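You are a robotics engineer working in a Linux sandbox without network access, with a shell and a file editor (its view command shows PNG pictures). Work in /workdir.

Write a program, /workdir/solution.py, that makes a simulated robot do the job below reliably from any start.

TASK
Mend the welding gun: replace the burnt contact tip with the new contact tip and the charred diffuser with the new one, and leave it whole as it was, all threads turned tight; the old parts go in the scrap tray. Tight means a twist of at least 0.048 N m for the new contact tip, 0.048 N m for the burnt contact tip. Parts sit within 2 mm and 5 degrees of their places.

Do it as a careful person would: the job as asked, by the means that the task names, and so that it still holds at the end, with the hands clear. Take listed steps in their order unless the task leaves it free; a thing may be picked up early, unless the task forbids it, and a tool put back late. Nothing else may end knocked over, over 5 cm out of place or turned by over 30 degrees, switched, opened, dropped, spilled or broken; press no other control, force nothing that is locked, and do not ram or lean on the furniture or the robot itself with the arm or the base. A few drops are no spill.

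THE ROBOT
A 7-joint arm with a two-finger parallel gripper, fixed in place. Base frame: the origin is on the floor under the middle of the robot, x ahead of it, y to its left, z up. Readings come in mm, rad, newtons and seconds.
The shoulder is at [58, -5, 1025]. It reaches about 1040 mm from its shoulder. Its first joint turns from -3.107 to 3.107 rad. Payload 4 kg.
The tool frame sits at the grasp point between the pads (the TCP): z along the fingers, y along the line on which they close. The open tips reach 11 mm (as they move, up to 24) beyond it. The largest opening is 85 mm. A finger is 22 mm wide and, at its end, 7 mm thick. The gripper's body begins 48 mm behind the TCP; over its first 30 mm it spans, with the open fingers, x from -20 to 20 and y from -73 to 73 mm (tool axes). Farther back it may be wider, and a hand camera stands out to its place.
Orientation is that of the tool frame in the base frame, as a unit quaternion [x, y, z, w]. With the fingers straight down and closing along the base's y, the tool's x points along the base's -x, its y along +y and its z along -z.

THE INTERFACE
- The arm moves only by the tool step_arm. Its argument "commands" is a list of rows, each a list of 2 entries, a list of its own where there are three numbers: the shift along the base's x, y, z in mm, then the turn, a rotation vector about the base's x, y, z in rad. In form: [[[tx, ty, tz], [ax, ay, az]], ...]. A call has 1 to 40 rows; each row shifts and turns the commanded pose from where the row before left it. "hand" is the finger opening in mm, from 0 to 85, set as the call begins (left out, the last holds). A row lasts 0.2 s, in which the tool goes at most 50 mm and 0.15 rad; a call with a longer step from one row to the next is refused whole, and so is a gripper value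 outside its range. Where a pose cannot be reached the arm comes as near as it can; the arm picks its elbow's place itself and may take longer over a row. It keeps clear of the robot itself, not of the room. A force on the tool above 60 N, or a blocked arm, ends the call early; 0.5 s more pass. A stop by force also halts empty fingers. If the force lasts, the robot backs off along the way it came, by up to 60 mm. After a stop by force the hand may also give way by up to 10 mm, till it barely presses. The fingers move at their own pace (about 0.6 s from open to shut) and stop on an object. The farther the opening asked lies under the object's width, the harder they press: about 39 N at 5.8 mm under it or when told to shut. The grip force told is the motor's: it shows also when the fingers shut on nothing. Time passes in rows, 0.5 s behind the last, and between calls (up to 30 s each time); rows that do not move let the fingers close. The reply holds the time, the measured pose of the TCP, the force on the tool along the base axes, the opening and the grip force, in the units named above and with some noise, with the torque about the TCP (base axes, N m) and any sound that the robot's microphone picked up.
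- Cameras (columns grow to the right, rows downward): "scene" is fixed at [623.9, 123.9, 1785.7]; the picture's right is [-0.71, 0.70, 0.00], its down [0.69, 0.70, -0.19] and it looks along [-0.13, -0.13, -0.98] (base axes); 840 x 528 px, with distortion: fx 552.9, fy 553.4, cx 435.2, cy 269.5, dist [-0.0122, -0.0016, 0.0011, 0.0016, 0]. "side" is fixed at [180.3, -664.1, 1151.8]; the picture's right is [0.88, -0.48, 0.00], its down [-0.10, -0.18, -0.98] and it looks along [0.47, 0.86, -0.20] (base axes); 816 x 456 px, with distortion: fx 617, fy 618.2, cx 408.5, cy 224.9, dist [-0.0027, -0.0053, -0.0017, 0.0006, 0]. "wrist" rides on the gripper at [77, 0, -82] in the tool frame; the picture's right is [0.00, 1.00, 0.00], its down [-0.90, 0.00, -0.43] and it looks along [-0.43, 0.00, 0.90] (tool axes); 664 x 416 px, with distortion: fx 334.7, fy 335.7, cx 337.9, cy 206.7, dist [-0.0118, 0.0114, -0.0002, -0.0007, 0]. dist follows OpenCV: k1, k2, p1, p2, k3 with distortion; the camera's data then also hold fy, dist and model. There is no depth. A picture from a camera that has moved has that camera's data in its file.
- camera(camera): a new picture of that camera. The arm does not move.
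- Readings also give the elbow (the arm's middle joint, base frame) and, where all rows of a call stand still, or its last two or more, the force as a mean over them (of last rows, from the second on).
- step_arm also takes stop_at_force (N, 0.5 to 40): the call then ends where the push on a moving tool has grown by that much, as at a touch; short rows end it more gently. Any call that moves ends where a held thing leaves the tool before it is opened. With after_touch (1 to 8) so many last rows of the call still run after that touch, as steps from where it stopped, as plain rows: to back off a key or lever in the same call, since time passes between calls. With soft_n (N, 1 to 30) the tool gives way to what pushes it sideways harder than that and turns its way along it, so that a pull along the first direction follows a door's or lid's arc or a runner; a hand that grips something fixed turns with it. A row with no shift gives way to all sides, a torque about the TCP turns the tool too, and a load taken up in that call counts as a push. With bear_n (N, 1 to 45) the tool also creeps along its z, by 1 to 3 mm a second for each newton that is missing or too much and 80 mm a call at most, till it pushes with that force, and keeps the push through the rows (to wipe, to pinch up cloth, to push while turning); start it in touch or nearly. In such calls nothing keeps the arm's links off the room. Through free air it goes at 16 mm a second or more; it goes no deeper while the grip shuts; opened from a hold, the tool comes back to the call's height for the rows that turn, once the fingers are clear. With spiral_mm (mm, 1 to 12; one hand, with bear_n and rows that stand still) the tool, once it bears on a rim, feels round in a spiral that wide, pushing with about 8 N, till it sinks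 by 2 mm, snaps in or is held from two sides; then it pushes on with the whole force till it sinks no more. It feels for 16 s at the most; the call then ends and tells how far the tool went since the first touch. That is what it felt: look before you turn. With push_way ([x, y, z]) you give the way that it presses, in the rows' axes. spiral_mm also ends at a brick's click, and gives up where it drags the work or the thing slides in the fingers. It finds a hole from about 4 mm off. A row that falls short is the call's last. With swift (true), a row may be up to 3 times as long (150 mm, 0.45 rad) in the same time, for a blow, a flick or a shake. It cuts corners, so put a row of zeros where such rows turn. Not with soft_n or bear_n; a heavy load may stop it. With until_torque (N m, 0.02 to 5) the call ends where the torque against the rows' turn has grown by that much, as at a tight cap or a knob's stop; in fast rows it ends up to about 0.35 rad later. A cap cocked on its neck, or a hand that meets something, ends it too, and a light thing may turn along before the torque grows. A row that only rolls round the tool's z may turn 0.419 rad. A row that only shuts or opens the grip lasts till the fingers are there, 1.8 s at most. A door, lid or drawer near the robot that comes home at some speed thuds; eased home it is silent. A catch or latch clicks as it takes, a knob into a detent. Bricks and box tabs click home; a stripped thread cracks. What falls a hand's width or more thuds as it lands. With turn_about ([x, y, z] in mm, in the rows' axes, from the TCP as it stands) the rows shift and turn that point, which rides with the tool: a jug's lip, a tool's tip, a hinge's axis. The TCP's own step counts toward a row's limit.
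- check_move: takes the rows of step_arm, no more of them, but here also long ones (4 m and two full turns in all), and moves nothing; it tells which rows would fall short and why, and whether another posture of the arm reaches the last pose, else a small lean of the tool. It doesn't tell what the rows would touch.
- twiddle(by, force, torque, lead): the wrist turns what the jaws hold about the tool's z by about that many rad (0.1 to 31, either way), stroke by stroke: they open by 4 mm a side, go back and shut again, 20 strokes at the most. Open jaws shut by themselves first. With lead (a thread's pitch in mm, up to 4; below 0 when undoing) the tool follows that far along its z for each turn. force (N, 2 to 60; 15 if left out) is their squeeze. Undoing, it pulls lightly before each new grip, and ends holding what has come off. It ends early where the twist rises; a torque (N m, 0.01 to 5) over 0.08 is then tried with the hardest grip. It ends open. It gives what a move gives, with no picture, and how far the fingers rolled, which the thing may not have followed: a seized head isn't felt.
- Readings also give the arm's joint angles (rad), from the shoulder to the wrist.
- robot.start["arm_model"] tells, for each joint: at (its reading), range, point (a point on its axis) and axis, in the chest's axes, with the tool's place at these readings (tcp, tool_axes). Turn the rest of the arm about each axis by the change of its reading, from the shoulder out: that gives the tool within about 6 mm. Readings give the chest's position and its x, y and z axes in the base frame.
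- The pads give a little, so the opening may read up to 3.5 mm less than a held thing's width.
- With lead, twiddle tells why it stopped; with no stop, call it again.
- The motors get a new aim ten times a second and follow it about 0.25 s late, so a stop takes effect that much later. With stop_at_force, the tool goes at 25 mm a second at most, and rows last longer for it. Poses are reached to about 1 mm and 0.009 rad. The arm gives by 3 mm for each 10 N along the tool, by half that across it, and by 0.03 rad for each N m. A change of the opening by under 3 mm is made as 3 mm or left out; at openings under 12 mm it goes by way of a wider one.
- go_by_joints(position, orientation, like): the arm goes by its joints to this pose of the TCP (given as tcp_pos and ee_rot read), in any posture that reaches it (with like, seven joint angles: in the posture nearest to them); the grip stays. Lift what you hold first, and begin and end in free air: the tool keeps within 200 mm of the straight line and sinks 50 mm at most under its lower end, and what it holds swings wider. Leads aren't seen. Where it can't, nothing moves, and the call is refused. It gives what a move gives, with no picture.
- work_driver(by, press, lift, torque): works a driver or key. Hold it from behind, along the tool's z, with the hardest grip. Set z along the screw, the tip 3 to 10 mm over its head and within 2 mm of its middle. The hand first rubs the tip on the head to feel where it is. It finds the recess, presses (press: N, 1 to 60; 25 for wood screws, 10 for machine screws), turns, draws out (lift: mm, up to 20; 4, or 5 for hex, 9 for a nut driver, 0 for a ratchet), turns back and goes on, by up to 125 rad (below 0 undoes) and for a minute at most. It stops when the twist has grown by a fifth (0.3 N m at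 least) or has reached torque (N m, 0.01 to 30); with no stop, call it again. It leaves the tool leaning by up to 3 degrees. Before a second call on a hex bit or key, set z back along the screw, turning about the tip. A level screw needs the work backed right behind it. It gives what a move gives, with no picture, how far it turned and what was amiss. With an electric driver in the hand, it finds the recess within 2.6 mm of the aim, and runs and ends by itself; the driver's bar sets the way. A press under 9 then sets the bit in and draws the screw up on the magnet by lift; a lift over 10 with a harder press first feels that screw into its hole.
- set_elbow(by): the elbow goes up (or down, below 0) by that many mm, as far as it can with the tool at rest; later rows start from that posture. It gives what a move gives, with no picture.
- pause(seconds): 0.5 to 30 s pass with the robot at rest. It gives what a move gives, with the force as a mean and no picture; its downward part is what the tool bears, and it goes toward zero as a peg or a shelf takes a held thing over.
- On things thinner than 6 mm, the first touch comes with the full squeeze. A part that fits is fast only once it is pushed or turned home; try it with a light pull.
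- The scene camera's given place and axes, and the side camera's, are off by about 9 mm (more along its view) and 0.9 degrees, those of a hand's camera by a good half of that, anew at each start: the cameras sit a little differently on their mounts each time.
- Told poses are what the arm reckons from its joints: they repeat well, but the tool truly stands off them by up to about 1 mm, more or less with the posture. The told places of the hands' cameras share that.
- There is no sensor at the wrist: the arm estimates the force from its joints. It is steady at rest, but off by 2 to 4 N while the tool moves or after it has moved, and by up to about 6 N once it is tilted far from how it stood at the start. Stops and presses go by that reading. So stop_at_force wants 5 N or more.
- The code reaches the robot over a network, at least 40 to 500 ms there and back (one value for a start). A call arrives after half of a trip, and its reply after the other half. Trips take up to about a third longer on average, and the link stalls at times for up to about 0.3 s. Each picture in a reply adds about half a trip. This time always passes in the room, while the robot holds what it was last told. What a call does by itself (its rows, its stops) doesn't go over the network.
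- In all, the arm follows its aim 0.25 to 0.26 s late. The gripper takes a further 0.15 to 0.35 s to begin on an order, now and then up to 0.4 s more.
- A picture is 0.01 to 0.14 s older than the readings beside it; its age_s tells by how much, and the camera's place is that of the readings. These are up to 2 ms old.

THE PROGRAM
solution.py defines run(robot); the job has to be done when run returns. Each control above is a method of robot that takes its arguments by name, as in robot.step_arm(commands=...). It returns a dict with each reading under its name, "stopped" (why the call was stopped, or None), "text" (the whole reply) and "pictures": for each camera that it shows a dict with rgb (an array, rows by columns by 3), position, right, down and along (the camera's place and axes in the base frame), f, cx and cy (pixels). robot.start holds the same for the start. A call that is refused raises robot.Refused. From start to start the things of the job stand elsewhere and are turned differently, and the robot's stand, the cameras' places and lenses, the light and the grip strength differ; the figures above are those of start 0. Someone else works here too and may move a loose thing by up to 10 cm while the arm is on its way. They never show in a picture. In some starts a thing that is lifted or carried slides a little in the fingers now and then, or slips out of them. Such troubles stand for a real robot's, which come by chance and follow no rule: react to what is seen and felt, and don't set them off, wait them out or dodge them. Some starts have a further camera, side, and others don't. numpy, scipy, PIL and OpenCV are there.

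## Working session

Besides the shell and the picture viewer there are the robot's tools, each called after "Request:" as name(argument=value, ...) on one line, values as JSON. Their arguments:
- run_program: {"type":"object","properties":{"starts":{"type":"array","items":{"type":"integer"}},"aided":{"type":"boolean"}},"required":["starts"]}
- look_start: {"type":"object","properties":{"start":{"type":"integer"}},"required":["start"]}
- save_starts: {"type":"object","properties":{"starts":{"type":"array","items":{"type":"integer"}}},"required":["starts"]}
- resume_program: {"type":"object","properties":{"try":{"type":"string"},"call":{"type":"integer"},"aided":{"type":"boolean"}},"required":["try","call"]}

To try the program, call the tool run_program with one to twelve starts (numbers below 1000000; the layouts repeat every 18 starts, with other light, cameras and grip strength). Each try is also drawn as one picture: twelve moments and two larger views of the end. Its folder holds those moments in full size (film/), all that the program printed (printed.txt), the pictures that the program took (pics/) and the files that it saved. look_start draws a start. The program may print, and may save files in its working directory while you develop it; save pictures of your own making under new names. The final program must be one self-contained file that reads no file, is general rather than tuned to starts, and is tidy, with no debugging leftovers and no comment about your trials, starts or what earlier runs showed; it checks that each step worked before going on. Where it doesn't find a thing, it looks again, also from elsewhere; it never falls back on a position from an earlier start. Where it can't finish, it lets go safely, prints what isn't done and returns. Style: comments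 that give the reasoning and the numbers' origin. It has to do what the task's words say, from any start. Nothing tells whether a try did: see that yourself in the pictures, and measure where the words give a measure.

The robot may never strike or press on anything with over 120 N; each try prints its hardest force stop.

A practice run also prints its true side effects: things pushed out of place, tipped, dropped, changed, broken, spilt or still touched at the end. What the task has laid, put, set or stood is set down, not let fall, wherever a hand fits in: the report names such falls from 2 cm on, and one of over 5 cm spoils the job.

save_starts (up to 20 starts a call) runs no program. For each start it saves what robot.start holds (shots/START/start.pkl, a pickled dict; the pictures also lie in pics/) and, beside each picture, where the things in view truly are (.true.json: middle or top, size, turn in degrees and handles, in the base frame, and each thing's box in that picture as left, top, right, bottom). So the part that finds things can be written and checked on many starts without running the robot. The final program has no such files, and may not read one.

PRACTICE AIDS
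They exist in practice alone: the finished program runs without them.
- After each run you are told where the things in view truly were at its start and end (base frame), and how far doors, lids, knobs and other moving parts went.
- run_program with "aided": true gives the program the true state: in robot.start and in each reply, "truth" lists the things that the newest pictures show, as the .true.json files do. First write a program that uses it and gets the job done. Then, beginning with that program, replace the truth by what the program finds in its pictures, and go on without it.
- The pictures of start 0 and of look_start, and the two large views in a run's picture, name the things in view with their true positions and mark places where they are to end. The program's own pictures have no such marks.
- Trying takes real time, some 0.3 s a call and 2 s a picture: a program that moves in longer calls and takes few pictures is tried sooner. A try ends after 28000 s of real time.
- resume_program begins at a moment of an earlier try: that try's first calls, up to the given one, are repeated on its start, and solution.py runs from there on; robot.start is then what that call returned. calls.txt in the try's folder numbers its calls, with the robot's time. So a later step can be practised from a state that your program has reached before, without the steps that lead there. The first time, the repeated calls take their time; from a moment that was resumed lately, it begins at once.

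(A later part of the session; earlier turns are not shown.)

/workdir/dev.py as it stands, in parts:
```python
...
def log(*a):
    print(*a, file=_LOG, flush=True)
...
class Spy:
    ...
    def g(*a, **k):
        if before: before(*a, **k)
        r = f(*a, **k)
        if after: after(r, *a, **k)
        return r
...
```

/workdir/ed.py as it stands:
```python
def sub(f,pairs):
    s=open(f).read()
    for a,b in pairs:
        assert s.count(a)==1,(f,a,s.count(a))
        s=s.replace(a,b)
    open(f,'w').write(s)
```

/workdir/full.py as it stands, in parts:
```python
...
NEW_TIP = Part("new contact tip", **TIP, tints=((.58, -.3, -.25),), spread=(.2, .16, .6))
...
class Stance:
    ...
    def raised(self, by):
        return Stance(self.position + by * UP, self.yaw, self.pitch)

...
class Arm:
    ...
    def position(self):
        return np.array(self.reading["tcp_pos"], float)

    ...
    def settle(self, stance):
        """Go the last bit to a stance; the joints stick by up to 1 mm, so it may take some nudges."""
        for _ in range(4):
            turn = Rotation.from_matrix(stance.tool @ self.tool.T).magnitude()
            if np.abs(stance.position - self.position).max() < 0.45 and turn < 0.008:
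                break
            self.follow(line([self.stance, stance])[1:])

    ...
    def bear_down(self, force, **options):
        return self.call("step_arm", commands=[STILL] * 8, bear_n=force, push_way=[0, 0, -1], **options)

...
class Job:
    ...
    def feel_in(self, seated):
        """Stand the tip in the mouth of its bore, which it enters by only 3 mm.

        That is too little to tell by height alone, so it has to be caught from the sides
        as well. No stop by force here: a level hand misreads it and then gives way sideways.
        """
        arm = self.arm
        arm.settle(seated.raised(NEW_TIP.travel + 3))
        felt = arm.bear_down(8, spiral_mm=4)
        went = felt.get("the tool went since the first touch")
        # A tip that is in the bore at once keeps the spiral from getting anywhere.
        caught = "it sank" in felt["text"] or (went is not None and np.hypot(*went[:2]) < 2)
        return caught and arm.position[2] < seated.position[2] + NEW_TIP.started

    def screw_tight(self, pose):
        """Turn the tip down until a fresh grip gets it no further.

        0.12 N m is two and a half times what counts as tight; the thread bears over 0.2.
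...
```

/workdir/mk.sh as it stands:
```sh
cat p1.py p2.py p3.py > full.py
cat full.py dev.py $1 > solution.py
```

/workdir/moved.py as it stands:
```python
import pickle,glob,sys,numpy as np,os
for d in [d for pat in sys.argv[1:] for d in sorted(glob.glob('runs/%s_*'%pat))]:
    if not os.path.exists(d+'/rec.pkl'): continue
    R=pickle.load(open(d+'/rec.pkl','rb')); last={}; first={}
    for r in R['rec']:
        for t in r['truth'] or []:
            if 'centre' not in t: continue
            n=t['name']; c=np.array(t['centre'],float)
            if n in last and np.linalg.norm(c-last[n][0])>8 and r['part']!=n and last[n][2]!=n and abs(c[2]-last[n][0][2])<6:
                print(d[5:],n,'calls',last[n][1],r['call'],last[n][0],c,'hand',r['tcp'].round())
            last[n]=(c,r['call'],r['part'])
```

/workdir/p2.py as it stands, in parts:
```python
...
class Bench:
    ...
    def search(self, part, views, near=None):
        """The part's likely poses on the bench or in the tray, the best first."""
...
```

View /workdir/v/a.png

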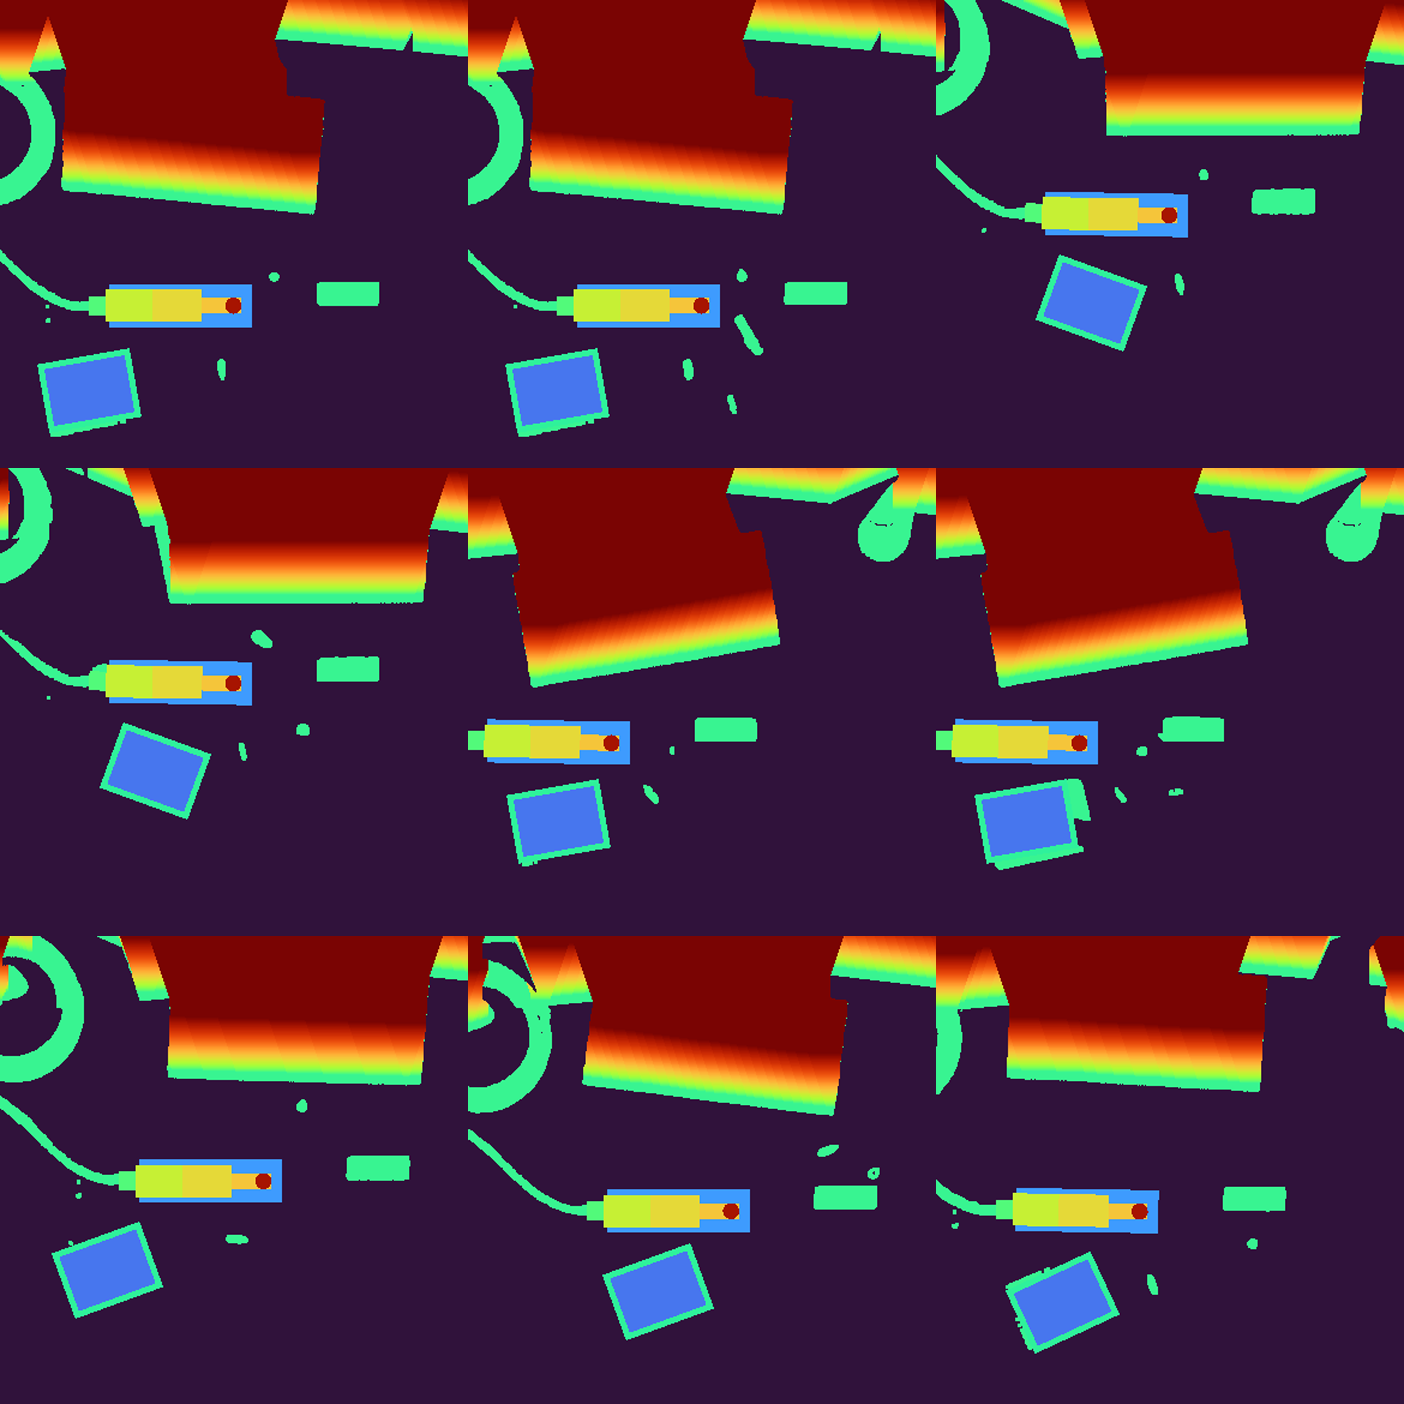

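Request:
run_program(starts=[18,19,20,21,22,23,24,25,26], aided=true)

```text
start 18: the program ran to its end; ended at 935 s after 352 calls; force stops 0; side effects: none; picture: runs/028_start18/film.png
truly, at the start (base frame, mm): new diffuser middle [745.0, 43.0, 751.0], turned 163.0 degrees; new contact tip middle [564.0, 83.0, 746.0], turned -168.0 degrees; gas nozzle middle [680.0, 100.0, 874.0], turned -90.0 degrees; burnt contact tip middle [680.0, 100.0, 892.0], turned -90.0 degrees; scrap tray top [536.0, 230.0, 744.0], turned -111.0 degrees
truly, at the end (base frame, mm): new diffuser middle [680.0, 100.0, 869.0], turned 162.0 degrees; new contact tip middle [680.0, 100.0, 892.0], turned -67.0 degrees; gas nozzle middle [680.0, 100.0, 874.0], turned -87.0 degrees; burnt contact tip middle [545.0, 252.0, 762.0], turned -17.0 degrees; charred diffuser middle [507.0, 229.0, 755.0], turned -76.0 degrees; scrap tray top [536.0, 230.0, 744.0], turned -111.0 degrees; scrap tray middle [536.0, 230.0, 754.0], turned -111.0 degrees
The gun is mended and the old parts are in the scrap tray.
cpu 41 elbow 972 {'LOOK_OVER': 2, '-> None': 2, 'take #': 7, 'snap': 1, 'thud': 1}

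start 19: the program ran to its end; ended at 742 s after 305 calls; force stops 0; side effects: none; picture: runs/028_start19/film.png
truly, at the start (base frame, mm): new diffuser middle [469.0, 187.0, 751.0], turned -17.0 degrees; new contact tip middle [563.0, -20.0, 746.0], turned 77.0 degrees; gas nozzle middle [630.0, 150.0, 874.0], turned -90.0 degrees; burnt contact tip middle [630.0, 150.0, 892.0], turned -90.0 degrees; scrap tray top [473.0, 341.0, 744.0], turned -82.0 degrees; scrap tray middle [473.0, 341.0, 754.0], turned -82.0 degrees
truly, at the end (base frame, mm): new diffuser middle [630.0, 150.0, 869.0], turned -17.0 degrees; new contact tip middle [630.0, 150.0, 892.0], turned 178.0 degrees; gas nozzle middle [630.0, 150.0, 874.0], turned -87.0 degrees; burnt contact tip middle [467.0, 368.0, 762.0], turned -32.0 degrees; charred diffuser middle [475.0, 312.0, 755.0], turned -90.0 degrees; scrap tray top [473.0, 341.0, 744.0], turned -82.0 degrees; scrap tray middle [473.0, 341.0, 754.0], turned -82.0 degrees
The gun is mended and the old parts are in the scrap tray.
cpu 33 elbow 1053 {'LOST': 2, 'left the tool': 2, 'take #': 8, 'snap': 1}

start 20: the program ran to its end; ended at 748 s after 281 calls; force stops 0; side effects: none; picture: runs/028_start20/film.png
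truly, at the start (base frame, mm): new diffuser middle [578.0, 32.0, 751.0], turned -156.0 degrees; new contact tip middle [424.0, 119.0, 746.0], turned -176.0 degrees; gas nozzle middle [530.0, 100.0, 874.0], turned -90.0 degrees; burnt contact tip middle [530.0, 100.0, 892.0], turned -90.0 degrees; scrap tray top [391.0, 339.0, 744.0], turned -80.0 degrees
truly, at the end (base frame, mm): new diffuser middle [530.0, 100.0, 869.0], turned -153.0 degrees; new contact tip middle [530.0, 100.0, 892.0], turned -99.0 degrees; gas nozzle middle [530.0, 100.0, 874.0], turned -89.0 degrees; burnt contact tip middle [384.0, 366.0, 762.0], turned -121.0 degrees; charred diffuser middle [391.0, 311.0, 755.0], turned -90.0 degrees; scrap tray top [391.0, 339.0, 744.0], turned -80.0 degrees; leaflet middle [798.0, 165.0, 873.0], turned -96.0 degrees; scrap tray middle [391.0, 339.0, 754.0], turned -80.0 degrees
The gun is mended and the old parts are in the scrap tray.
cpu 31 elbow 1040 {'take #': 6, 'snap': 1}

start 21: the program ran to its end; ended at 728 s after 259 calls; force stops 0; side effects: none; picture: runs/028_start21/film.png
truly, at the start (base frame, mm): new diffuser middle [618.0, -77.0, 751.0], turned -88.0 degrees; new contact tip middle [545.0, -10.0, 746.0], turned -74.0 degrees; gas nozzle middle [680.0, 200.0, 874.0], turned -90.0 degrees; burnt contact tip middle [680.0, 200.0, 892.0], turned -90.0 degrees; scrap tray top [564.0, 454.0, 744.0], turned -118.0 degrees
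truly, at the end (base frame, mm): new diffuser middle [680.0, 200.0, 869.0], turned -88.0 degrees; new contact tip middle [680.0, 200.0, 892.0], turned 121.0 degrees; gas nozzle middle [680.0, 200.0, 874.0], turned -88.0 degrees; burnt contact tip middle [576.0, 476.0, 762.0], turned 13.0 degrees; charred diffuser middle [551.0, 431.0, 755.0], turned -91.0 degrees; scrap tray top [564.0, 454.0, 744.0], turned -118.0 degrees
The gun is mended and the old parts are in the scrap tray.
cpu 31 elbow 1017 {'take #': 6, 'snap': 1}

start 22: the program ran to its end; ended at 836 s after 289 calls; force stops 0; side effects: none; picture: runs/028_start22/film.png
truly, at the start (base frame, mm): new diffuser middle [585.0, 191.0, 751.0], turned -30.0 degrees; new contact tip middle [722.0, 109.0, 746.0], turned -97.0 degrees; gas nozzle middle [680.0, 200.0, 874.0], turned -90.0 degrees; burnt contact tip middle [680.0, 200.0, 892.0], turned -90.0 degrees; charred diffuser middle [680.0, 200.0, 869.0], turned -90.0 degrees; scrap tray top [549.0, 457.0, 744.0], turned -70.0 degrees; scrap tray middle [549.0, 457.0, 754.0], turned -70.0 degrees
truly, at the end (base frame, mm): new diffuser middle [680.0, 200.0, 869.0], turned -28.0 degrees; new contact tip middle [680.0, 200.0, 892.0], turned 120.0 degrees; gas nozzle middle [680.0, 200.0, 874.0], turned -89.0 degrees; burnt contact tip middle [539.0, 483.0, 762.0], turned 59.0 degrees; charred diffuser middle [559.0, 433.0, 755.0], turned -75.0 degrees; scrap tray top [549.0, 457.0, 744.0], turned -70.0 degrees
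The gun is mended and the old parts are in the scrap tray.
cpu 33 elbow 1000 {'take #': 6, 'snap': 1}

start 23: the program ran to its end; ended at 770 s after 268 calls; force stops 0; side effects: none; picture: runs/028_start23/film.png
truly, at the start (base frame, mm): new diffuser middle [588.0, 121.0, 751.0], turned -69.0 degrees; new contact tip middle [559.0, 261.0, 746.0], turned 158.0 degrees; gas nozzle middle [630.0, 200.0, 874.0], turned -90.0 degrees; burnt contact tip middle [630.0, 200.0, 892.0], turned -90.0 degrees; scrap tray top [481.0, 454.0, 744.0], turned -94.0 degrees; scrap tray middle [481.0, 454.0, 754.0], turned -94.0 degrees
truly, at the end (base frame, mm): new diffuser middle [630.0, 200.0, 869.0], turned -68.0 degrees; new contact tip middle [630.0, 200.0, 892.0], turned -96.0 degrees; gas nozzle middle [630.0, 200.0, 874.0], turned -92.0 degrees; burnt contact tip middle [483.0, 478.0, 762.0], turned -120.0 degrees; charred diffuser middle [477.0, 426.0, 755.0], turned -90.0 degrees; scrap tray top [481.0, 454.0, 744.0], turned -94.0 degrees
The gun is mended and the old parts are in the scrap tray.
cpu 30 elbow 994 {'take #': 6, 'snap': 1}

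start 24: the program ran to its end; ended at 710 s after 264 calls; force stops 0; side effects: none; picture: runs/028_start24/film.png
truly, at the start (base frame, mm): new diffuser middle [640.0, -186.0, 751.0], turned 20.0 degrees; new contact tip middle [678.0, -111.0, 746.0], turned -70.0 degrees; gas nozzle middle [580.0, 50.0, 874.0], turned -90.0 degrees; burnt contact tip middle [580.0, 50.0, 892.0], turned -90.0 degrees; scrap tray top [446.0, 172.0, 744.0], turned -70.0 degrees
truly, at the end (base frame, mm): new diffuser middle [580.0, 50.0, 869.0], turned 20.0 degrees; new contact tip middle [580.0, 50.0, 892.0], turned -87.0 degrees; gas nozzle middle [580.0, 50.0, 874.0], turned -87.0 degrees; burnt contact tip middle [437.0, 198.0, 762.0], turned -123.0 degrees; charred diffuser middle [455.0, 146.0, 755.0], turned -75.0 degrees; scrap tray top [446.0, 172.0, 744.0], turned -70.0 degrees; scrap tray middle [446.0, 172.0, 754.0], turned -70.0 degrees; leaflet middle [857.0, 76.0, 873.0], turned -97.0 degrees
The gun is mended and the old parts are in the scrap tray.
cpu 30 elbow 1094 {'take #': 6, 'snap': 1}

start 25: the program ran to its end; ended at 687 s after 261 calls; force stops 0; side effects: none; picture: runs/028_start25/film.png
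truly, at the start (base frame, mm): new diffuser middle [604.0, 110.0, 751.0], turned -149.0 degrees; new contact tip middle [669.0, 8.0, 746.0], turned 93.0 degrees; gas nozzle middle [530.0, 50.0, 874.0], turned -90.0 degrees; burnt contact tip middle [530.0, 50.0, 892.0], turned -90.0 degrees; scrap tray top [388.0, 257.0, 744.0], turned -102.0 degrees
truly, at the end (base frame, mm): new diffuser middle [530.0, 50.0, 869.0], turned -149.0 degrees; new contact tip middle [530.0, 50.0, 892.0], turned 91.0 degrees; gas nozzle middle [530.0, 50.0, 874.0], turned -87.0 degrees; burnt contact tip middle [396.0, 281.0, 762.0], turned -158.0 degrees; charred diffuser middle [381.0, 231.0, 755.0], turned -75.0 degrees; scrap tray top [388.0, 257.0, 744.0], turned -102.0 degrees; scrap tray middle [388.0, 257.0, 754.0], turned -102.0 degrees; leaflet middle [861.0, 99.0, 873.0], turned -90.0 degrees
The gun is mended and the old parts are in the scrap tray.
cpu 30 elbow 1117 {'take #': 6, 'snap': 1}

start 26: the program ran to its end; ended at 777 s after 264 calls; force stops 0; side effects: none; picture: runs/028_start26/film.png
truly, at the start (base frame, mm): new diffuser middle [566.0, 145.0, 751.0], turned 140.0 degrees; new contact tip middle [495.0, 184.0, 746.0], turned 39.0 degrees; gas nozzle middle [580.0, 250.0, 874.0], turned -90.0 degrees; burnt contact tip middle [580.0, 250.0, 892.0], turned -90.0 degrees; scrap tray top [450.0, 336.0, 744.0], turned -77.0 degrees; scrap tray middle [450.0, 336.0, 754.0], turned -77.0 degrees
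truly, at the end (base frame, mm): new diffuser middle [580.0, 250.0, 869.0], turned 142.0 degrees; new contact tip middle [580.0, 250.0, 892.0], turned -81.0 degrees; gas nozzle middle [580.0, 250.0, 874.0], turned -87.0 degrees; burnt contact tip middle [442.0, 363.0, 762.0], turned -121.0 degrees; charred diffuser middle [453.0, 310.0, 755.0], turned -75.0 degrees; scrap tray top [450.0, 336.0, 744.0], turned -77.0 degrees; leaflet middle [801.0, 191.0, 873.0], turned -80.0 degrees; scrap tray middle [450.0, 336.0, 754.0], turned -77.0 degrees
The gun is mended and the old parts are in the scrap tray.
cpu 31 elbow 1070 {'take #': 6, 'snap': 1}
```

```bash
cd /workdir && cp full.py good_028.py && grep -n -B32 -A42 thud runs/028_start18/log.txt | cut -c1-260; python moved.py 028
```

```text
31-  grip charred diffuser [680.   99.5 885.9] yaw 210 pitch -0 w 18.9 f 45 [ 0.2 -0.  16.2] 0
32-put_in_tray #98 324s
33-   in hand charred diffuser 17 exp [ 0.2 -0.  16.2] 0.1 got [ 0.1  0.  17.2] 2.8 0.47 true [ 0.6  0.1 17.5] 0
34-  carry -> (array([523.8, 203. , 772.8]), 225, -3) [ 0.4  0.7 -0.1  1.7  0.   0.7  0.4]
35-   #107 338s step_arm {'stop_at_force': 7} [523.4, 203.5, 772.1] F [0.0, -0.8, 2.5] w 18.9 stopped in row 8: touch
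36-   search charred diffuser [18, 19] [([525.0, 205.0, 756.0], 'S1', (0.5)), ([523.0, 204.0, 754.0], 'L54', (0.27)), ([429.0, 129.0, 750.0], 'L-89', (0.07))] 
37-  inspect charred diffuser -> (array([524.6, 204.8, 755.7]), '0.50', ' err [-0.4 -0.2  0.7] tilt 0')
38-install #116 351s new diffuser
39-   search new diffuser [20, 21] [([745.0, 43.0, 752.0], 'S1', (0.52)), ([744.0, 42.0, 750.0], 'L87', (0.25)), ([654.0, 126.0, 758.0], 'L81', (0.16))] holes 0.40/0.00
40-  inspect new diffuser -> (array([744.6,  43. , 751.7]), '0.52', ' err [-0.4 -0.   0.7] tilt 0')
41-take #122 364s new diffuser
42-   refine new diffuser [22] [745.2  43.4 751.7] d [0.5 0.4 0. ] 0.51  err [0.2 0.4 0.7] tilt 0
43-  grip new diffuser [744.8  43.9 768.5] yaw 195 pitch 0 w 18.9 f 45 [ 0.3  0.  16.8] -0
44-put_on #135 388s
45-   in hand new diffuser 23 exp [ 0.3  0.  16.8] -0.3 got [-0.7  0.  17.9] 1.4 0.35 true [-0.8  0.5 17.8] 1
46-  carry -> (array([680.2, 100. , 887.6]), 195, -1) [ 0.2  0.8  0.2  0.9 -0.1  1.3  0.2]
47-   #141 400s step_arm {'bear_n': 5} [680.3, 100.1, 886.8] F [0.4, -0.3, 4.6] w 18.9 
48-   refine new diffuser [24, 25] [680.1 100.3 869.3] d [ 0.2  0.4 -0.4] 0.46  err [0.1 0.3 0.3] tilt 0
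49-  inspect new diffuser -> (array([680.1, 100.3, 869.3]), '0.46', ' err [0.1 0.3 0.3] tilt 0')
50-install #150 414s new contact tip
51-   search new contact tip [26, 27] [([564.0, 83.0, 747.0], 'L12', (0.5)), ([577.0, 83.0, 759.0], 'S1', (0.17)), ([579.0, 78.0, 759.0], 'S-1', (0.11))] 
52-  inspect new contact tip -> (array([564.4,  82.9, 746.7]), '0.50', ' err [ 0.4 -0.1  0.7] tilt 90')
53-take #156 425s new contact tip
54-   refine new contact tip [28] [564.4  83.1 746.7] d [-0.1  0.2  0. ] 0.48  err [0.4 0.1 0.7] tilt 90
55-  grip new contact tip [559.8  81.8 769.1] yaw 192 pitch -12 w 12.0 f 45 [ 0.  -0.  22.9] 102
56-put_on #165 441s
57-   in hand new contact tip 29 exp [ 0.  -0.  22.9] 101.9 got [-0.7  0.  24.4] 100.2 0.30 true [-0.1 -0.3 24.1] 1
58-  carry -> (array([680. ,  75.8, 889. ]), 270, -100) [-0.6  1.6 -0.7  0.8 -0.8  1.7  2.1]
59-   #178 479s step_arm {'bear_n': 8, 'spiral_mm': 4} [681.5, 80.6, 891.1] F [-3.8, 8.2, 5.2] w 12.0 the tool went since the first touch: [1.2, 3.5, -1.7]
60-   in hand new contact tip 30 exp [-0.7  0.  24.4] 100.2 got [-1.2  0.  24. ] 101.2 0.29 true [ 1.7 -0.6 20.9] 0
61-  carry -> (array([680. ,  76.2, 889.2]), 270, -101) [-0.6  1.6 -0.8  0.8 -0.8  1.7  2.1]
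62-   #185 495s step_arm {'bear_n': 8, 'spiral_mm': 4} [676.0, 67.7, 885.8] F [3.1, 0.4, -0.8] w 12.0 the tool went since the first touch: [-3.9, -8.1, -8.4] | stopped in row 8: it sank and bears again, or is held from two sides
63:   #186 497s step_arm {'hand': 26} [676.0, 67.7, 885.8] F [3.1, 0.5, -1.8] w 25.6 heard: thud
64-   refine new contact tip [31, 32] [681.3 100.4 889.7] d [ 1.3  0.4 -3. ] 0.07  err [ 87.3 215.4 143.7] tilt 90
65-  inspect new contact tip -> None
66-LOOK_OVER #196 518s
67-   search new contact tip [33, 34, 35, 36, 37, 38] [([594.0, -115.0, 747.0], 'L-113', (0.46)), ([596.0, -106.0, 759.0], 'S1', (0.3)), ([596.0, -107.0, 759.0], 'S1', (0.3))] 
68-   search new contact tip [39, 40] [([594.0, -115.0, 747.0], 'L-113', (0.49)), ([596.0, -124.0, 759.0], 'S1', (0.22)), ([596.0, -124.0, 759.0], 'S1', (0.22))] 
69-  inspect new contact tip -> (array([ 594.4, -115. ,  746.7]), '0.49', ' err [ 0.4 -0.   0.7] tilt 90')
70-take #220 560s new contact tip
71-   refine new contact tip [41] [ 593.8 -115.1  746.7] d [-0.6 -0.   0. ] 0.53  err [-0.2 -0.1  0.7] tilt 90
72-  grip new contact tip [ 592.7 -119.1  767.1] yaw 67 pitch -0 w 12.0 f 44 [-4.2  0.  20.4] 90
73-put_on #228 577s
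74-   in hand new contact tip 42 exp [-4.2  0.  20.4] 90.1 got [-5.1  0.  22.1] 86.7 0.26 true [-3.9  0.2 21.1] 0
75-  carry -> (array([674.3, 121. , 899. ]), 105, -87) [ 0.9  1.4  0.7  0.8  0.7  1.6 -2. ]
76-   #237 600s step_arm {'bear_n': 8, 'spiral_mm': 4} [674.7, 118.9, 902.1] F [4.1, 1.2, 1.9] w 12.0 the tool went since the first touch: [0.1, -2.7, -3.1] | stopped in row 8: it sank and bears again, or is held from two sides
77-   refine new contact tip [43, 44] [680.   99.9 897.6] d [ 0.1 -0.   4.9] 0.48  err [ 0.  -0.1  0.6] tilt 0
78-  inspect new contact tip -> (array([680. ,  99.9, 897.6]), '0.48', ' err [ 0.  -0.1  0.6] tilt 0')
79-screw_tight #248 620s
80-   #253 692s twiddle {'by': 31, 'force': 30, 'torque': 0.12, 'lead': 1.25} [680.2, 99.8, 915.6] F [1.3, -0.1, 1.2] w 18.9 fingers rolled: 16.057 | strokes: 6
81-   #254 746s twiddle {'by': 31, 'force': 30, 'torque': 0.12, 'lead': 1.25} [680.2, 99.1, 913.7] F [1.3, -0.3, 1.1] w 18.9 fingers rolled: 8.762 | strokes: 5 | stopped: the twist at the wrist rose to the torque asked for
82-   #255 758s twiddle {'by': 31, 'force': 30, 'torque': 0.12, 'lead': 1.25} [679.9, 98.8, 913.6] F [1.0, -0.6, 0.3] w 18.4 fingers rolled: 0.035 | strokes: 2 | stopped: the twist at the wrist rose to the torque asked for
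83-   refine new contact tip [45, 46] [680.1  99.9 893.8] d [ 0.1 -0.   1.2] 0.46  err [ 0.1 -0.1  1.8] tilt 0
84-  inspect new contact tip -> (array([680.1,  99.9, 893.8]), '0.46', ' err [ 0.1 -0.1  1.8] tilt 0')
85-install #264 771s gas nozzle
86-   search gas nozzle [47, 48] [([584.0, -2.0, 779.0], 'S1', (0.41)), ([451.0, 14.0, 779.0], 'S1', (0.14)), ([576.0, -24.0, 753.0], 'L68', (0.1))] 
87-  inspect gas nozzle -> (array([583.9,  -1.5, 778.7]), '0.41', ' err [-0.1  0.5  0.7] tilt 0')
88-take #270 781s gas nozzle
89-   refine gas nozzle [49] [584.   -1.3 778.7] d [0.1 0.2 0. ] 0.42  err [-0.   0.7  0.7] tilt 0
90-  grip gas nozzle [584.1  -1.7 796.9] yaw 240 pitch 0 w 25.3 f 45 [ 0.4 -0.  18.2] -0
91-put_on #281 802s
92-   in hand gas nozzle 50 exp [ 0.4 -0.  18.2] -0.2 got [-0.7  0.  19.5] -1.3 0.33 true [-0.   1.1 19.1] 0
93-  carry -> (array([680.6, 101. , 894.1]), 240, 1) [ 0.1  0.9 -0.3  0.7  0.2  1.6  0.8]
94-   #287 814s step_arm {'stop_at_force': 7} [680.8, 101.0, 907.2] F [0.7, -0.4, 0.2] w 25.3 stopped in row 22: touch
95-   #288 816s step_arm {'bear_n': 12} [680.7, 100.8, 903.1] F [-2.1, -1.4, 6.4] w 25.3 
96-   refine gas nozzle [51, 52] [680.4 101.2 884.7] d [ 0.5  1.2 10.1] 0.38  err [0.4 1.2 0.7] tilt 1
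97-  inspect gas nozzle -> (array([680.4, 101.2, 884.7]), '0.38', ' err [0.4 1.2 0.7] tilt 1')
98-press_home #297 831s
99-  grip gas nozzle [679.7  99.5 902.8] yaw 150 pitch 0 w 25.3 f 45 [ 0.1 -0.  18.1] -0
100-   #303 845s step_arm {'bear_n': 14} [679.9, 99.8, 896.0] F [-4.0, -1.3, 12.7] w 25.3 
101-   #304 848s step_arm {'bear_n': 17} [680.3, 99.8, 892.3] F [-5.6, -0.2, 16.5] w 25.3 heard: snap
102-   #305 851s step_arm {'bear_n': 17} [681.0, 99.4, 890.5] F [-4.1, -1.3, 15.4] w 25.3 
103-   refine gas nozzle [53, 54] [680.2  99.6 874.4] d [ 0.2 -0.3 -0.3] 0.47  err [ 0.2 -0.4  0.4] tilt 0
104-  inspect gas nozzle -> (array([680.2,  99.6, 874.4]), '0.47', ' err [ 0.2 -0.4  0.4] tilt 0')
105-remove #314 865s burnt contact tip
028_start18 charred diffuser calls 323 326 [525. 205. 755.] [507. 229. 755.] hand [525. 205. 816.]
028_start19 new contact tip calls 162 178 [563. -20. 746.] [557.  60. 746.] hand [560.  81. 819.]
028_start22 new diffuser calls 103 106 [585. 191. 751.] [614. 148. 751.] hand [585. 192. 812.]
```

```bash
cd /workdir && cat > a28.py <<'E'
import glob,re,numpy as np,sys
np.set_printoptions(precision=1,suppress=True,linewidth=200)
def nums(s): return np.array([float(x) for x in re.findall(r'-?\d+\.?\d*',s)])
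for f in sorted(glob.glob('runs/0[23][0-9]_*/log.txt')):
    L=open(f).read().split('\n')
    for i,l in enumerate(L):
        if 'spiral_mm' in l and "'bear_n': 8" in l and 'w 12' in l or ('spiral_mm' in l and 'w 11' in l):
            c=[k for k in range(i-1,max(i-5,0),-1) if 'carry ->' in L[k]]
            if not c: continue
            m=re.search(r'array\(\[(.*?)\]\), (-?\d+), (-?\d+)',L[c[0]])
            if not m: continue
            aim=nums(m.group(1)); yaw=int(m.group(2)); pitch=int(m.group(3))
            pos=nums(re.search(r'\} \[(.*?)\] F',l).group(1)); F=nums(re.search(r'F \[(.*?)\]',l).group(1))
            w=re.search(r'touch: \[(.*?)\]',l); went=nums(w.group(1)) if w else None
            h=L[c[0]-1]; g=re.search(r'got \[(.*?)\].*true \[(.*?)\]',h)
            e=nums(g.group(1))-nums(g.group(2)) if g else None
            nx=[x for x in L[i+1:i+6] if 'inspect' in x or 'in hand' in x][:1]
            out='again' if nx and 'in hand' in nx[0] else ('NONE' if nx and 'None' in nx[0] else (nx[0].split('err')[-1] if nx else '?'))
            a=np.radians(yaw); R=np.array([[np.cos(a),np.sin(a),0],[-np.sin(a),np.cos(a),0],[0,0,1]])
            print(f[5:16],yaw,pitch,'d',R@(pos-aim),'F',R@F,'went',None if went is None else R@went,'sank' if 'it sank' in l else '-', 'fit',e,out[:26])
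E
python a28.py
```

```text
024_start23 270 -101 d [-1.2 -1.   4.5] F [0.4 4.5 3.4] went [-0.1 -0.7 -0.1] sank fit [-0.9 -0.4  1.2]  [ 0.1 -0.1  0.2] tilt 0')
024_start30 120 -88 d [-0.4  0.5  4.3] F [5.3 0.4 3.1] went [-0.1  0.5 -0.4] - fit [0.9 0.9 0.2]  [-0.9  0.1  1. ] tilt 0')
024_start31 105 -91 d [-1.5 -1.7  3.8] F [ 1.  -2.  10.4] went [-0.3 -1.4 -0.4] - fit [-1.   0.7  0.5]  [-0.1  0.5 -0.1] tilt 0')
024_start32 270 -88 d [-0.6  1.   4.5] F [-3.7  5.2 10.5] went [-0.1  1.1 -0.3] - fit [-0.8 -0.5  0.9]  [ 0.3 -0.1 -0. ] tilt 0')
024_start33 120 -88 d [-0.5 -1.8  4.9] F [-2.9 -7.7  5.1] went [-0.3 -1.5 -0.2] - fit [-0.3  0.1  1.3]  [-0.  -0.6  0.2] tilt 0')
024_start34 120 -88 d [-1.1  0.5  4.5] F [-1.3 -8.1  6.6] went [-0.2  0.3 -0.5] - fit [ 0.3 -0.4  1.3]  [ 0.6 -0.6  0.7] tilt 0')
024_start35 120 -89 d [-0.4 -0.   4.3] F [2.4 1.5 1.7] went [-0.   0.4  0. ] sank fit [-0.7  0.   1.2]  [-0.3 -0.6  0. ] tilt 0')
025_start45 105 -88 d [-1.4  0.4  4.2] F [-0.3 -0.5  4.1] went [-1.8  1.1 -2.9] sank fit [-0.7  0.   1. ]  [ 0.2  0.2 -0.1] tilt 0')
026_start36 105 -87 d [-1.5  0.5  4.4] F [-0.4 -1.4  1. ] went [-2.9  0.6 -3.1] sank fit [-0.1 -0.2  1.3]  [0.3 0.  0.1] tilt 0')
026_start37 120 -88 d [-0.7  0.5  4.3] F [ 1.3 -2.   0.4] went [0.  0.1 0. ] sank fit [-0.4  0.2  0.6]  [ 0.3 -0.   0.8] tilt 0')
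026_start39 120 -88 d [-0.1 -1.   4.3] F [-3.1 -2.5  7.7] went [-0.1 -1.4 -0.4] - fit [ 0.2 -0.3 -0.1]  [0.5 0.3 1.3] tilt 0')
026_start40 270 -101 d [-3.6 -0.1  3.3] F [-1.7  0.8  7.3] went [-2.9 -0.1 -1.3] - fit [-0.9  0.   0.1] again
026_start40 270 -101 d [-3.5  0.1  3. ] F [-2.5  1.8  1. ] went [-3.9  0.4 -2.9] sank fit [-2.6  0.4  2.3]  [ 0.1 -0.5  0.1] tilt 0')
026_start41 120 -88 d [-1.8  0.3  3.2] F [4.5 2.2 9.7] went [-0.1  0.4 -0.4] - fit [-0.8 -0.6  0.7]  [-0.3 -0.   0. ] tilt 0')
026_start42 270 -88 d [-0.5  0.2  4.3] F [0.1 0.2 4.1] went [-0.1  0.6 -0.4] - fit [-1.2  0.8  1.1]  [ 0.8  0.6 -0.7] tilt 0')
026_start45 105 -87 d [-1.4 -0.   4. ] F [-3.  -1.   3.5] went [-1.4 -0.3 -3. ] sank fit [-0.6 -0.6  0.6]  [0.3 0.2 0.6] tilt 0')
027_start29 105 -88 d [-0.7 -1.   4.8] F [ 3.8 -3.9  3.8] went [-0.2 -1.5 -0.2] - fit [0.4 0.  0. ]  [0.1 0.  0.3] tilt 0')
027_start35 270 -88 d [-0.8  0.1  4.2] F [-4.2 -0.  -2.9] went [-1.4  0.1 -3.1] sank fit [0.1 0.4 1. ]  [-0.  -0.3  0.1] tilt 0')
027_start36 270 -87 d [-1.4 -0.3  3.6] F [-1.   4.   1.2] went [-1.9 -0.1 -3. ] sank fit [-1.3 -0.2  1.5]  [-0.   0.3  0.3] tilt 0')
027_start42 270 -88 d [-0.8  0.6  3.8] F [ 1.4 -2.7  8.8] went [-0.   0.4 -0.4] - fit [-1.2  0.6  2. ]  [ 0.5  0.7 -0.7] tilt 0')
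027_start44 285 -88 d [-0.3  0.2  4.9] F [ 4.3 -3.8  5.8] went [-0.1  0.7 -0.3] - fit [ 0.3 -0.4 -0.2]  [0.3 0.  0.7] tilt 0')
028_start18 270 -100 d [-4.8  1.5  2.1] F [-8.2 -3.8  5.2] went [-3.5  1.2 -1.7] - fit [-0.6  0.3  0.3] again
028_start18 270 -101 d [ 8.5 -4.  -3.4] F [-0.4  3.1 -0.8] went [ 8.1 -3.9 -8.4] sank fit [-2.9  0.6  3.1] NONE
028_start18 105 -87 d [-2.1  0.2  3.1] F [ 0.1 -4.3  1.9] went [-2.6  0.6 -3.1] sank fit [-1.2 -0.2  1. ]  [ 0.  -0.1  0.6] tilt 0')
028_start19 120 -89 d [-1.9 -1.3  3.9] F [-1.5 -6.6  7.4] went [-0.1 -1.4 -0.2] - fit [ 0.2 -0.4  1.1]  [-0.3  0.1  0.4] tilt 0')
028_start20 270 -100 d [-3.2  0.6  3. ] F [-0.6  9.4 11.8] went [-3.   0.3 -1.5] - fit [0.  0.4 0.5] again
028_start20 270 -102 d [-1.9 -0.5  3.2] F [3.8 3.3 5.6] went [-0.1 -0.4 -0.1] sank fit [-1.8 -0.2  1.9]  [0.2 0.2 0.4] tilt 0')
028_start21 120 -89 d [-0.7  0.3  5. ] F [ 5.6 -9.3  7.3] went [-0.1 -0.2 -0.3] - fit [-0.3  0.   0.1]  [0.2 0.6 0.3] tilt 0')
028_start22 270 -99 d [-2.3 -0.4  4.7] F [2.  4.8 6. ] went [-2.1 -0.5 -0.7] - fit [0.9 0.7 0.3] again
028_start22 120 -98 d [-4.2  0.9  3.2] F [ 2.3 -1.9  2. ] went [-4.   0.8 -2.9] sank fit [-2.3  0.4  2.9]  [0.2 0.6 1. ] tilt 0')
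028_start23 270 -100 d [-0.2  1.   3.7] F [-5.5  6.9 10.8] went [-0.2  1.1 -0.5] - fit [0.  0.  0.6]  [0.8 0.1 0.6] tilt 0')
028_start24 270 -88 d [-0.2  0.9  5.8] F [-7.6  4.   7.4] went [-0.2  0.5 -0.4] - fit [ 1.1 -0.1  0.5]  [-0.6  0.6  0.7] tilt 0')
028_start25 105 -86 d [ 0.7 -2.1  6.5] F [  7.1 -10.6   4.2] went [-0.  -0.8 -0.4] - fit [ 3.7 -1.  -1.4]  [-0.5 -0.7  2.3] tilt 0')
028_start26 285 -88 d [-0.2 -0.   5.1] F [-2.9 10.8  6.4] went [-0.1  0.1 -0.4] - fit [ 0.9  0.6 -1.3]  [ 0.9 -0.7  0.9] tilt 0')
```

```bash
cd /workdir && python - <<'E'
from ed import sub
sub('p3.py',[('''        That is too little to tell by height alone, so it has to be caught from the sides
        as well. No stop by force here: a level hand misreads it and then gives way sideways.
        """
        arm = self.arm
        arm.settle(seated.raised(NEW_TIP.travel + 3))
        felt = arm.bear_down(8, spiral_mm=4)
        went = felt.get("the tool went since the first touch")
        # A tip that is in the bore at once keeps the spiral from getting anywhere.
        caught = "it sank" in felt["text"] or (went is not None and np.hypot(*went[:2]) < 2)
        return caught and arm.position[2] < seated.position[2] + NEW_TIP.started
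''','''        No stop by force here: a level hand misreads it and then gives way sideways.
        """
        arm = self.arm
        arm.settle(seated.raised(NEW_TIP.travel + 3))
        felt = arm.bear_down(8, spiral_mm=4)
        went = felt.get("the tool went since the first touch")
        *aside, rise = arm.position - seated.position
        # The hand ends about 4 mm over the seat in the bore and 7 mm over it on the rim. Between
        # these the spiral decides: it either sinks, or a tip that is in already holds it back.
        caught = rise < 5 or "it sank" in felt["text"] or (went is not None and math.hypot(*went[:2]) < 2)
        # Lower than the seat or well to one side, the tip has slid off the holder.
        return caught and 0 < rise < NEW_TIP.started and math.hypot(*aside) < 6.5
''')])
E
sh mk.sh && python -c "import full" && awk 'length>108 {print FILENAME": "FNR": "length}' full.py
```

```text
(no output)
```

Request:
run_program(starts=[18,27,28,29,30,31,32,33,34,35], aided=true)

```text
start 18: the program ran to its end; ended at 748 s after 262 calls; force stops 0; side effects: none; picture: runs/029_start18/film.png
truly, at the start (base frame, mm): new diffuser middle [745.0, 43.0, 751.0], turned 163.0 degrees; new contact tip middle [564.0, 83.0, 746.0], turned -168.0 degrees; gas nozzle middle [680.0, 100.0, 874.0], turned -90.0 degrees; burnt contact tip middle [680.0, 100.0, 892.0], turned -90.0 degrees; scrap tray top [536.0, 230.0, 744.0], turned -111.0 degrees
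truly, at the end (base frame, mm): new diffuser middle [680.0, 100.0, 869.0], turned 162.0 degrees; new contact tip middle [680.0, 100.0, 892.0], turned -87.0 degrees; gas nozzle middle [680.0, 100.0, 874.0], turned -87.0 degrees; burnt contact tip middle [546.0, 252.0, 762.0], turned -166.0 degrees; charred diffuser middle [524.0, 200.0, 755.0], turned -60.0 degrees; scrap tray top [536.0, 230.0, 744.0], turned -111.0 degrees; scrap tray middle [536.0, 230.0, 754.0], turned -111.0 degrees
The gun is mended and the old parts are in the scrap tray.
cpu 32 elbow 996 {'take #': 6, 'snap': 1}

start 27: the program ran to its end; ended at 733 s after 285 calls; force stops 0; side effects: none; picture: runs/029_start27/film.png
truly, at the start (base frame, mm): new diffuser middle [542.0, 8.0, 751.0], turned 83.0 degrees; new contact tip middle [603.0, -33.0, 746.0], turned -169.0 degrees; gas nozzle middle [630.0, 50.0, 874.0], turned -90.0 degrees; burnt contact tip middle [630.0, 50.0, 892.0], turned -90.0 degrees; scrap tray top [488.0, 306.0, 744.0], turned -107.0 degrees; scrap tray middle [488.0, 306.0, 754.0], turned -107.0 degrees
truly, at the end (base frame, mm): new diffuser middle [630.0, 50.0, 869.0], turned 84.0 degrees; new contact tip middle [630.0, 50.0, 892.0], turned 84.0 degrees; gas nozzle middle [630.0, 50.0, 874.0], turned -87.0 degrees; burnt contact tip middle [495.0, 331.0, 762.0], turned -151.0 degrees; charred diffuser middle [479.0, 281.0, 755.0], turned -75.0 degrees; scrap tray top [488.0, 306.0, 744.0], turned -107.0 degrees; scrap tray middle [488.0, 306.0, 754.0], turned -107.0 degrees
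The gun is mended and the old parts are in the scrap tray.
cpu 37 elbow 1063 {'take #': 7, 'snap': 1}

start 28: the program ran to its end; ended at 790 s after 265 calls; force stops 0; side effects: none; picture: runs/029_start28/film.png
truly, at the start (base frame, mm): new diffuser middle [476.0, -66.0, 751.0], turned 162.0 degrees; new contact tip middle [607.0, 18.0, 746.0], turned -7.0 degrees; gas nozzle middle [680.0, 150.0, 874.0], turned -90.0 degrees; burnt contact tip middle [680.0, 150.0, 892.0], turned -90.0 degrees; scrap tray top [536.0, 376.0, 744.0], turned -71.0 degrees
truly, at the end (base frame, mm): new diffuser middle [680.0, 150.0, 869.0], turned 162.0 degrees; new contact tip middle [680.0, 150.0, 892.0], turned -88.0 degrees; gas nozzle middle [680.0, 150.0, 874.0], turned -93.0 degrees; burnt contact tip middle [527.0, 403.0, 762.0], turned -122.0 degrees; charred diffuser middle [544.0, 351.0, 755.0], turned -76.0 degrees; scrap tray top [536.0, 376.0, 744.0], turned -71.0 degrees; scrap tray middle [536.0, 376.0, 754.0], turned -71.0 degrees
The gun is mended and the old parts are in the scrap tray.
cpu 35 elbow 1044 {'take #': 6, 'snap': 1}

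start 29: the program ran to its end; ended at 765 s after 279 calls; force stops 0; side effects: none; picture: runs/029_start29/film.png
truly, at the start (base frame, mm): new diffuser middle [753.0, -14.0, 751.0], turned -159.0 degrees; new contact tip middle [533.0, 94.0, 746.0], turned -5.0 degrees; gas nozzle middle [630.0, 50.0, 874.0], turned -90.0 degrees; burnt contact tip middle [630.0, 50.0, 892.0], turned -90.0 degrees; scrap tray top [483.0, 308.0, 744.0], turned -69.0 degrees; scrap tray middle [483.0, 308.0, 754.0], turned -69.0 degrees
truly, at the end (base frame, mm): new diffuser middle [630.0, 50.0, 869.0], turned -156.0 degrees; new contact tip middle [630.0, 50.0, 892.0], turned -101.0 degrees; gas nozzle middle [630.0, 50.0, 874.0], turned -87.0 degrees; scrap tray top [483.0, 308.0, 744.0], turned -69.0 degrees; scrap tray middle [483.0, 308.0, 754.0], turned -69.0 degrees
The gun is mended and the old parts are in the scrap tray.
cpu 35 elbow 968 {'take #': 6, 'snap': 1}

start 30: the program ran to its end; ended at 750 s after 277 calls; force stops 0; side effects: none; picture: runs/029_start30/film.png
truly, at the start (base frame, mm): new diffuser middle [761.0, 10.0, 751.0], turned -59.0 degrees; new contact tip middle [602.0, -111.0, 746.0], turned 87.0 degrees; gas nozzle middle [680.0, 150.0, 874.0], turned -90.0 degrees; burnt contact tip middle [680.0, 150.0, 892.0], turned -90.0 degrees; scrap tray top [573.0, 365.0, 744.0], turned -123.0 degrees
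truly, at the end (base frame, mm): new diffuser middle [680.0, 150.0, 869.0], turned -60.0 degrees; new contact tip middle [680.0, 150.0, 892.0], turned 122.0 degrees; gas nozzle middle [680.0, 150.0, 874.0], turned -31.0 degrees; burnt contact tip middle [586.0, 386.0, 762.0], turned -167.0 degrees; charred diffuser middle [555.0, 336.0, 755.0], turned -60.0 degrees; scrap tray top [573.0, 365.0, 744.0], turned -123.0 degrees; scrap tray middle [573.0, 365.0, 754.0], turned -123.0 degrees
The gun is mended and the old parts are in the scrap tray.
cpu 34 elbow 1084 {'LOST': 1, 'left the tool': 1, 'take #': 6, 'snap': 1}

start 31: the program ran to its end; ended at 682 s after 270 calls; force stops 0; side effects: none; picture: runs/029_start31/film.png
truly, at the start (base frame, mm): new diffuser middle [528.0, 148.0, 751.0], turned 56.0 degrees; new contact tip middle [769.0, -55.0, 746.0], turned -116.0 degrees; gas nozzle middle [630.0, 50.0, 874.0], turned -90.0 degrees; burnt contact tip middle [630.0, 50.0, 892.0], turned -90.0 degrees; scrap tray top [479.0, 304.0, 744.0], turned -108.0 degrees
truly, at the end (base frame, mm): new diffuser middle [630.0, 50.0, 869.0], turned 57.0 degrees; new contact tip middle [630.0, 50.0, 892.0], turned 111.0 degrees; gas nozzle middle [630.0, 50.0, 874.0], turned -89.0 degrees; burnt contact tip middle [488.0, 327.0, 762.0], turned -166.0 degrees; charred diffuser middle [466.0, 274.0, 755.0], turned -60.0 degrees; scrap tray top [479.0, 304.0, 744.0], turned -108.0 degrees; scrap tray middle [479.0, 304.0, 754.0], turned -108.0 degrees
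The gun is mended and the old parts are in the scrap tray.
cpu 34 elbow 1025 {'take #': 6, 'snap': 1}

start 32: the program ran to its end; ended at 777 s after 271 calls; force stops 0; side effects: none; picture: runs/029_start32/film.png
truly, at the start (base frame, mm): new diffuser middle [637.0, -198.0, 751.0], turned -133.0 degrees; new contact tip middle [470.0, -39.0, 746.0], turned -18.0 degrees; gas nozzle middle [580.0, 50.0, 874.0], turned -90.0 degrees; burnt contact tip middle [580.0, 50.0, 892.0], turned -90.0 degrees; scrap tray top [465.0, 211.0, 744.0], turned -105.0 degrees; scrap tray middle [465.0, 211.0, 754.0], turned -105.0 degrees
truly, at the end (base frame, mm): new diffuser middle [580.0, 50.0, 869.0], turned -133.0 degrees; new contact tip middle [580.0, 50.0, 892.0], turned -89.0 degrees; gas nozzle middle [580.0, 50.0, 874.0], turned -89.0 degrees; burnt contact tip middle [473.0, 233.0, 762.0], turned -150.0 degrees; charred diffuser middle [457.0, 186.0, 755.0], turned -75.0 degrees; scrap tray top [465.0, 211.0, 744.0], turned -105.0 degrees; scrap tray middle [465.0, 211.0, 754.0], turned -105.0 degrees; leaflet middle [798.0, 81.0, 873.0], turned -95.0 degrees
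The gun is mended and the old parts are in the scrap tray.
cpu 34 elbow 1059 {'take #': 6, 'snap': 1}

start 33: the program ran to its end; ended at 762 s after 295 calls; force stops 0; side effects: none; picture: runs/029_start33/film.png
truly, at the start (base frame, mm): new diffuser middle [526.0, -38.0, 751.0], turned -9.0 degrees; new contact tip middle [458.0, 129.0, 746.0], turned 18.0 degrees; gas nozzle middle [580.0, 150.0, 874.0], turned -90.0 degrees; burnt contact tip middle [580.0, 150.0, 892.0], turned -90.0 degrees; scrap tray top [432.0, 285.0, 744.0], turned -67.0 degrees; scrap tray middle [432.0, 285.0, 754.0], turned -67.0 degrees
truly, at the end (base frame, mm): new diffuser middle [580.0, 150.0, 869.0], turned -9.0 degrees; new contact tip middle [580.0, 150.0, 892.0], turned 172.0 degrees; gas nozzle middle [580.0, 150.0, 874.0], turned -88.0 degrees; burnt contact tip middle [424.0, 311.0, 762.0], turned -123.0 degrees; charred diffuser middle [441.0, 259.0, 755.0], turned -58.0 degrees; scrap tray top [432.0, 285.0, 744.0], turned -67.0 degrees; scrap tray middle [432.0, 285.0, 754.0], turned -67.0 degrees
The gun is mended and the old parts are in the scrap tray.
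cpu 36 elbow 1057 {'take #': 7, 'snap': 1}

start 34: the program ran to its end; ended at 768 s after 265 calls; force stops 0; side effects: none; picture: runs/029_start34/film.png
truly, at the start (base frame, mm): new diffuser middle [670.0, 158.0, 751.0], turned -145.0 degrees; new contact tip middle [630.0, -162.0, 746.0], turned 169.0 degrees; gas nozzle middle [580.0, 150.0, 874.0], turned -90.0 degrees; burnt contact tip middle [580.0, 150.0, 892.0], turned -90.0 degrees; scrap tray top [474.0, 418.0, 744.0], turned -54.0 degrees
truly, at the end (base frame, mm): new diffuser middle [580.0, 150.0, 869.0], turned -146.0 degrees; new contact tip middle [580.0, 150.0, 892.0], turned 114.0 degrees; gas nozzle middle [580.0, 150.0, 874.0], turned -89.0 degrees; burnt contact tip middle [456.0, 442.0, 762.0], turned -127.0 degrees; charred diffuser middle [491.0, 396.0, 755.0], turned -45.0 degrees; scrap tray top [474.0, 418.0, 744.0], turned -54.0 degrees; leaflet middle [862.0, 116.0, 873.0], turned -77.0 degrees
The gun is mended and the old parts are in the scrap tray.
cpu 34 elbow 1072 {'take #': 6, 'snap': 1}

start 35: the program ran to its end; ended at 736 s after 288 calls; force stops 0; side effects: none; picture: runs/029_start35/film.png
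truly, at the start (base frame, mm): new diffuser middle [548.0, 86.0, 751.0], turned 9.0 degrees; new contact tip middle [626.0, 142.0, 746.0], turned 176.0 degrees; gas nozzle middle [680.0, 150.0, 874.0], turned -90.0 degrees; burnt contact tip middle [680.0, 150.0, 892.0], turned -90.0 degrees; scrap tray top [563.0, 351.0, 744.0], turned -83.0 degrees
truly, at the end (base frame, mm): new diffuser middle [680.0, 150.0, 869.0], turned 25.0 degrees; new contact tip middle [680.0, 150.0, 892.0], turned -92.0 degrees; gas nozzle middle [680.0, 150.0, 874.0], turned -88.0 degrees; burnt contact tip middle [562.0, 378.0, 762.0], turned 59.0 degrees; charred diffuser middle [565.0, 323.0, 755.0], turned -91.0 degrees; scrap tray top [563.0, 351.0, 744.0], turned -83.0 degrees; scrap tray middle [563.0, 351.0, 754.0], turned -83.0 degrees
The gun is mended and the old parts are in the scrap tray.
cpu 37 elbow 1106 {'LOST': 1, 'take #': 7, 'snap': 1}
```

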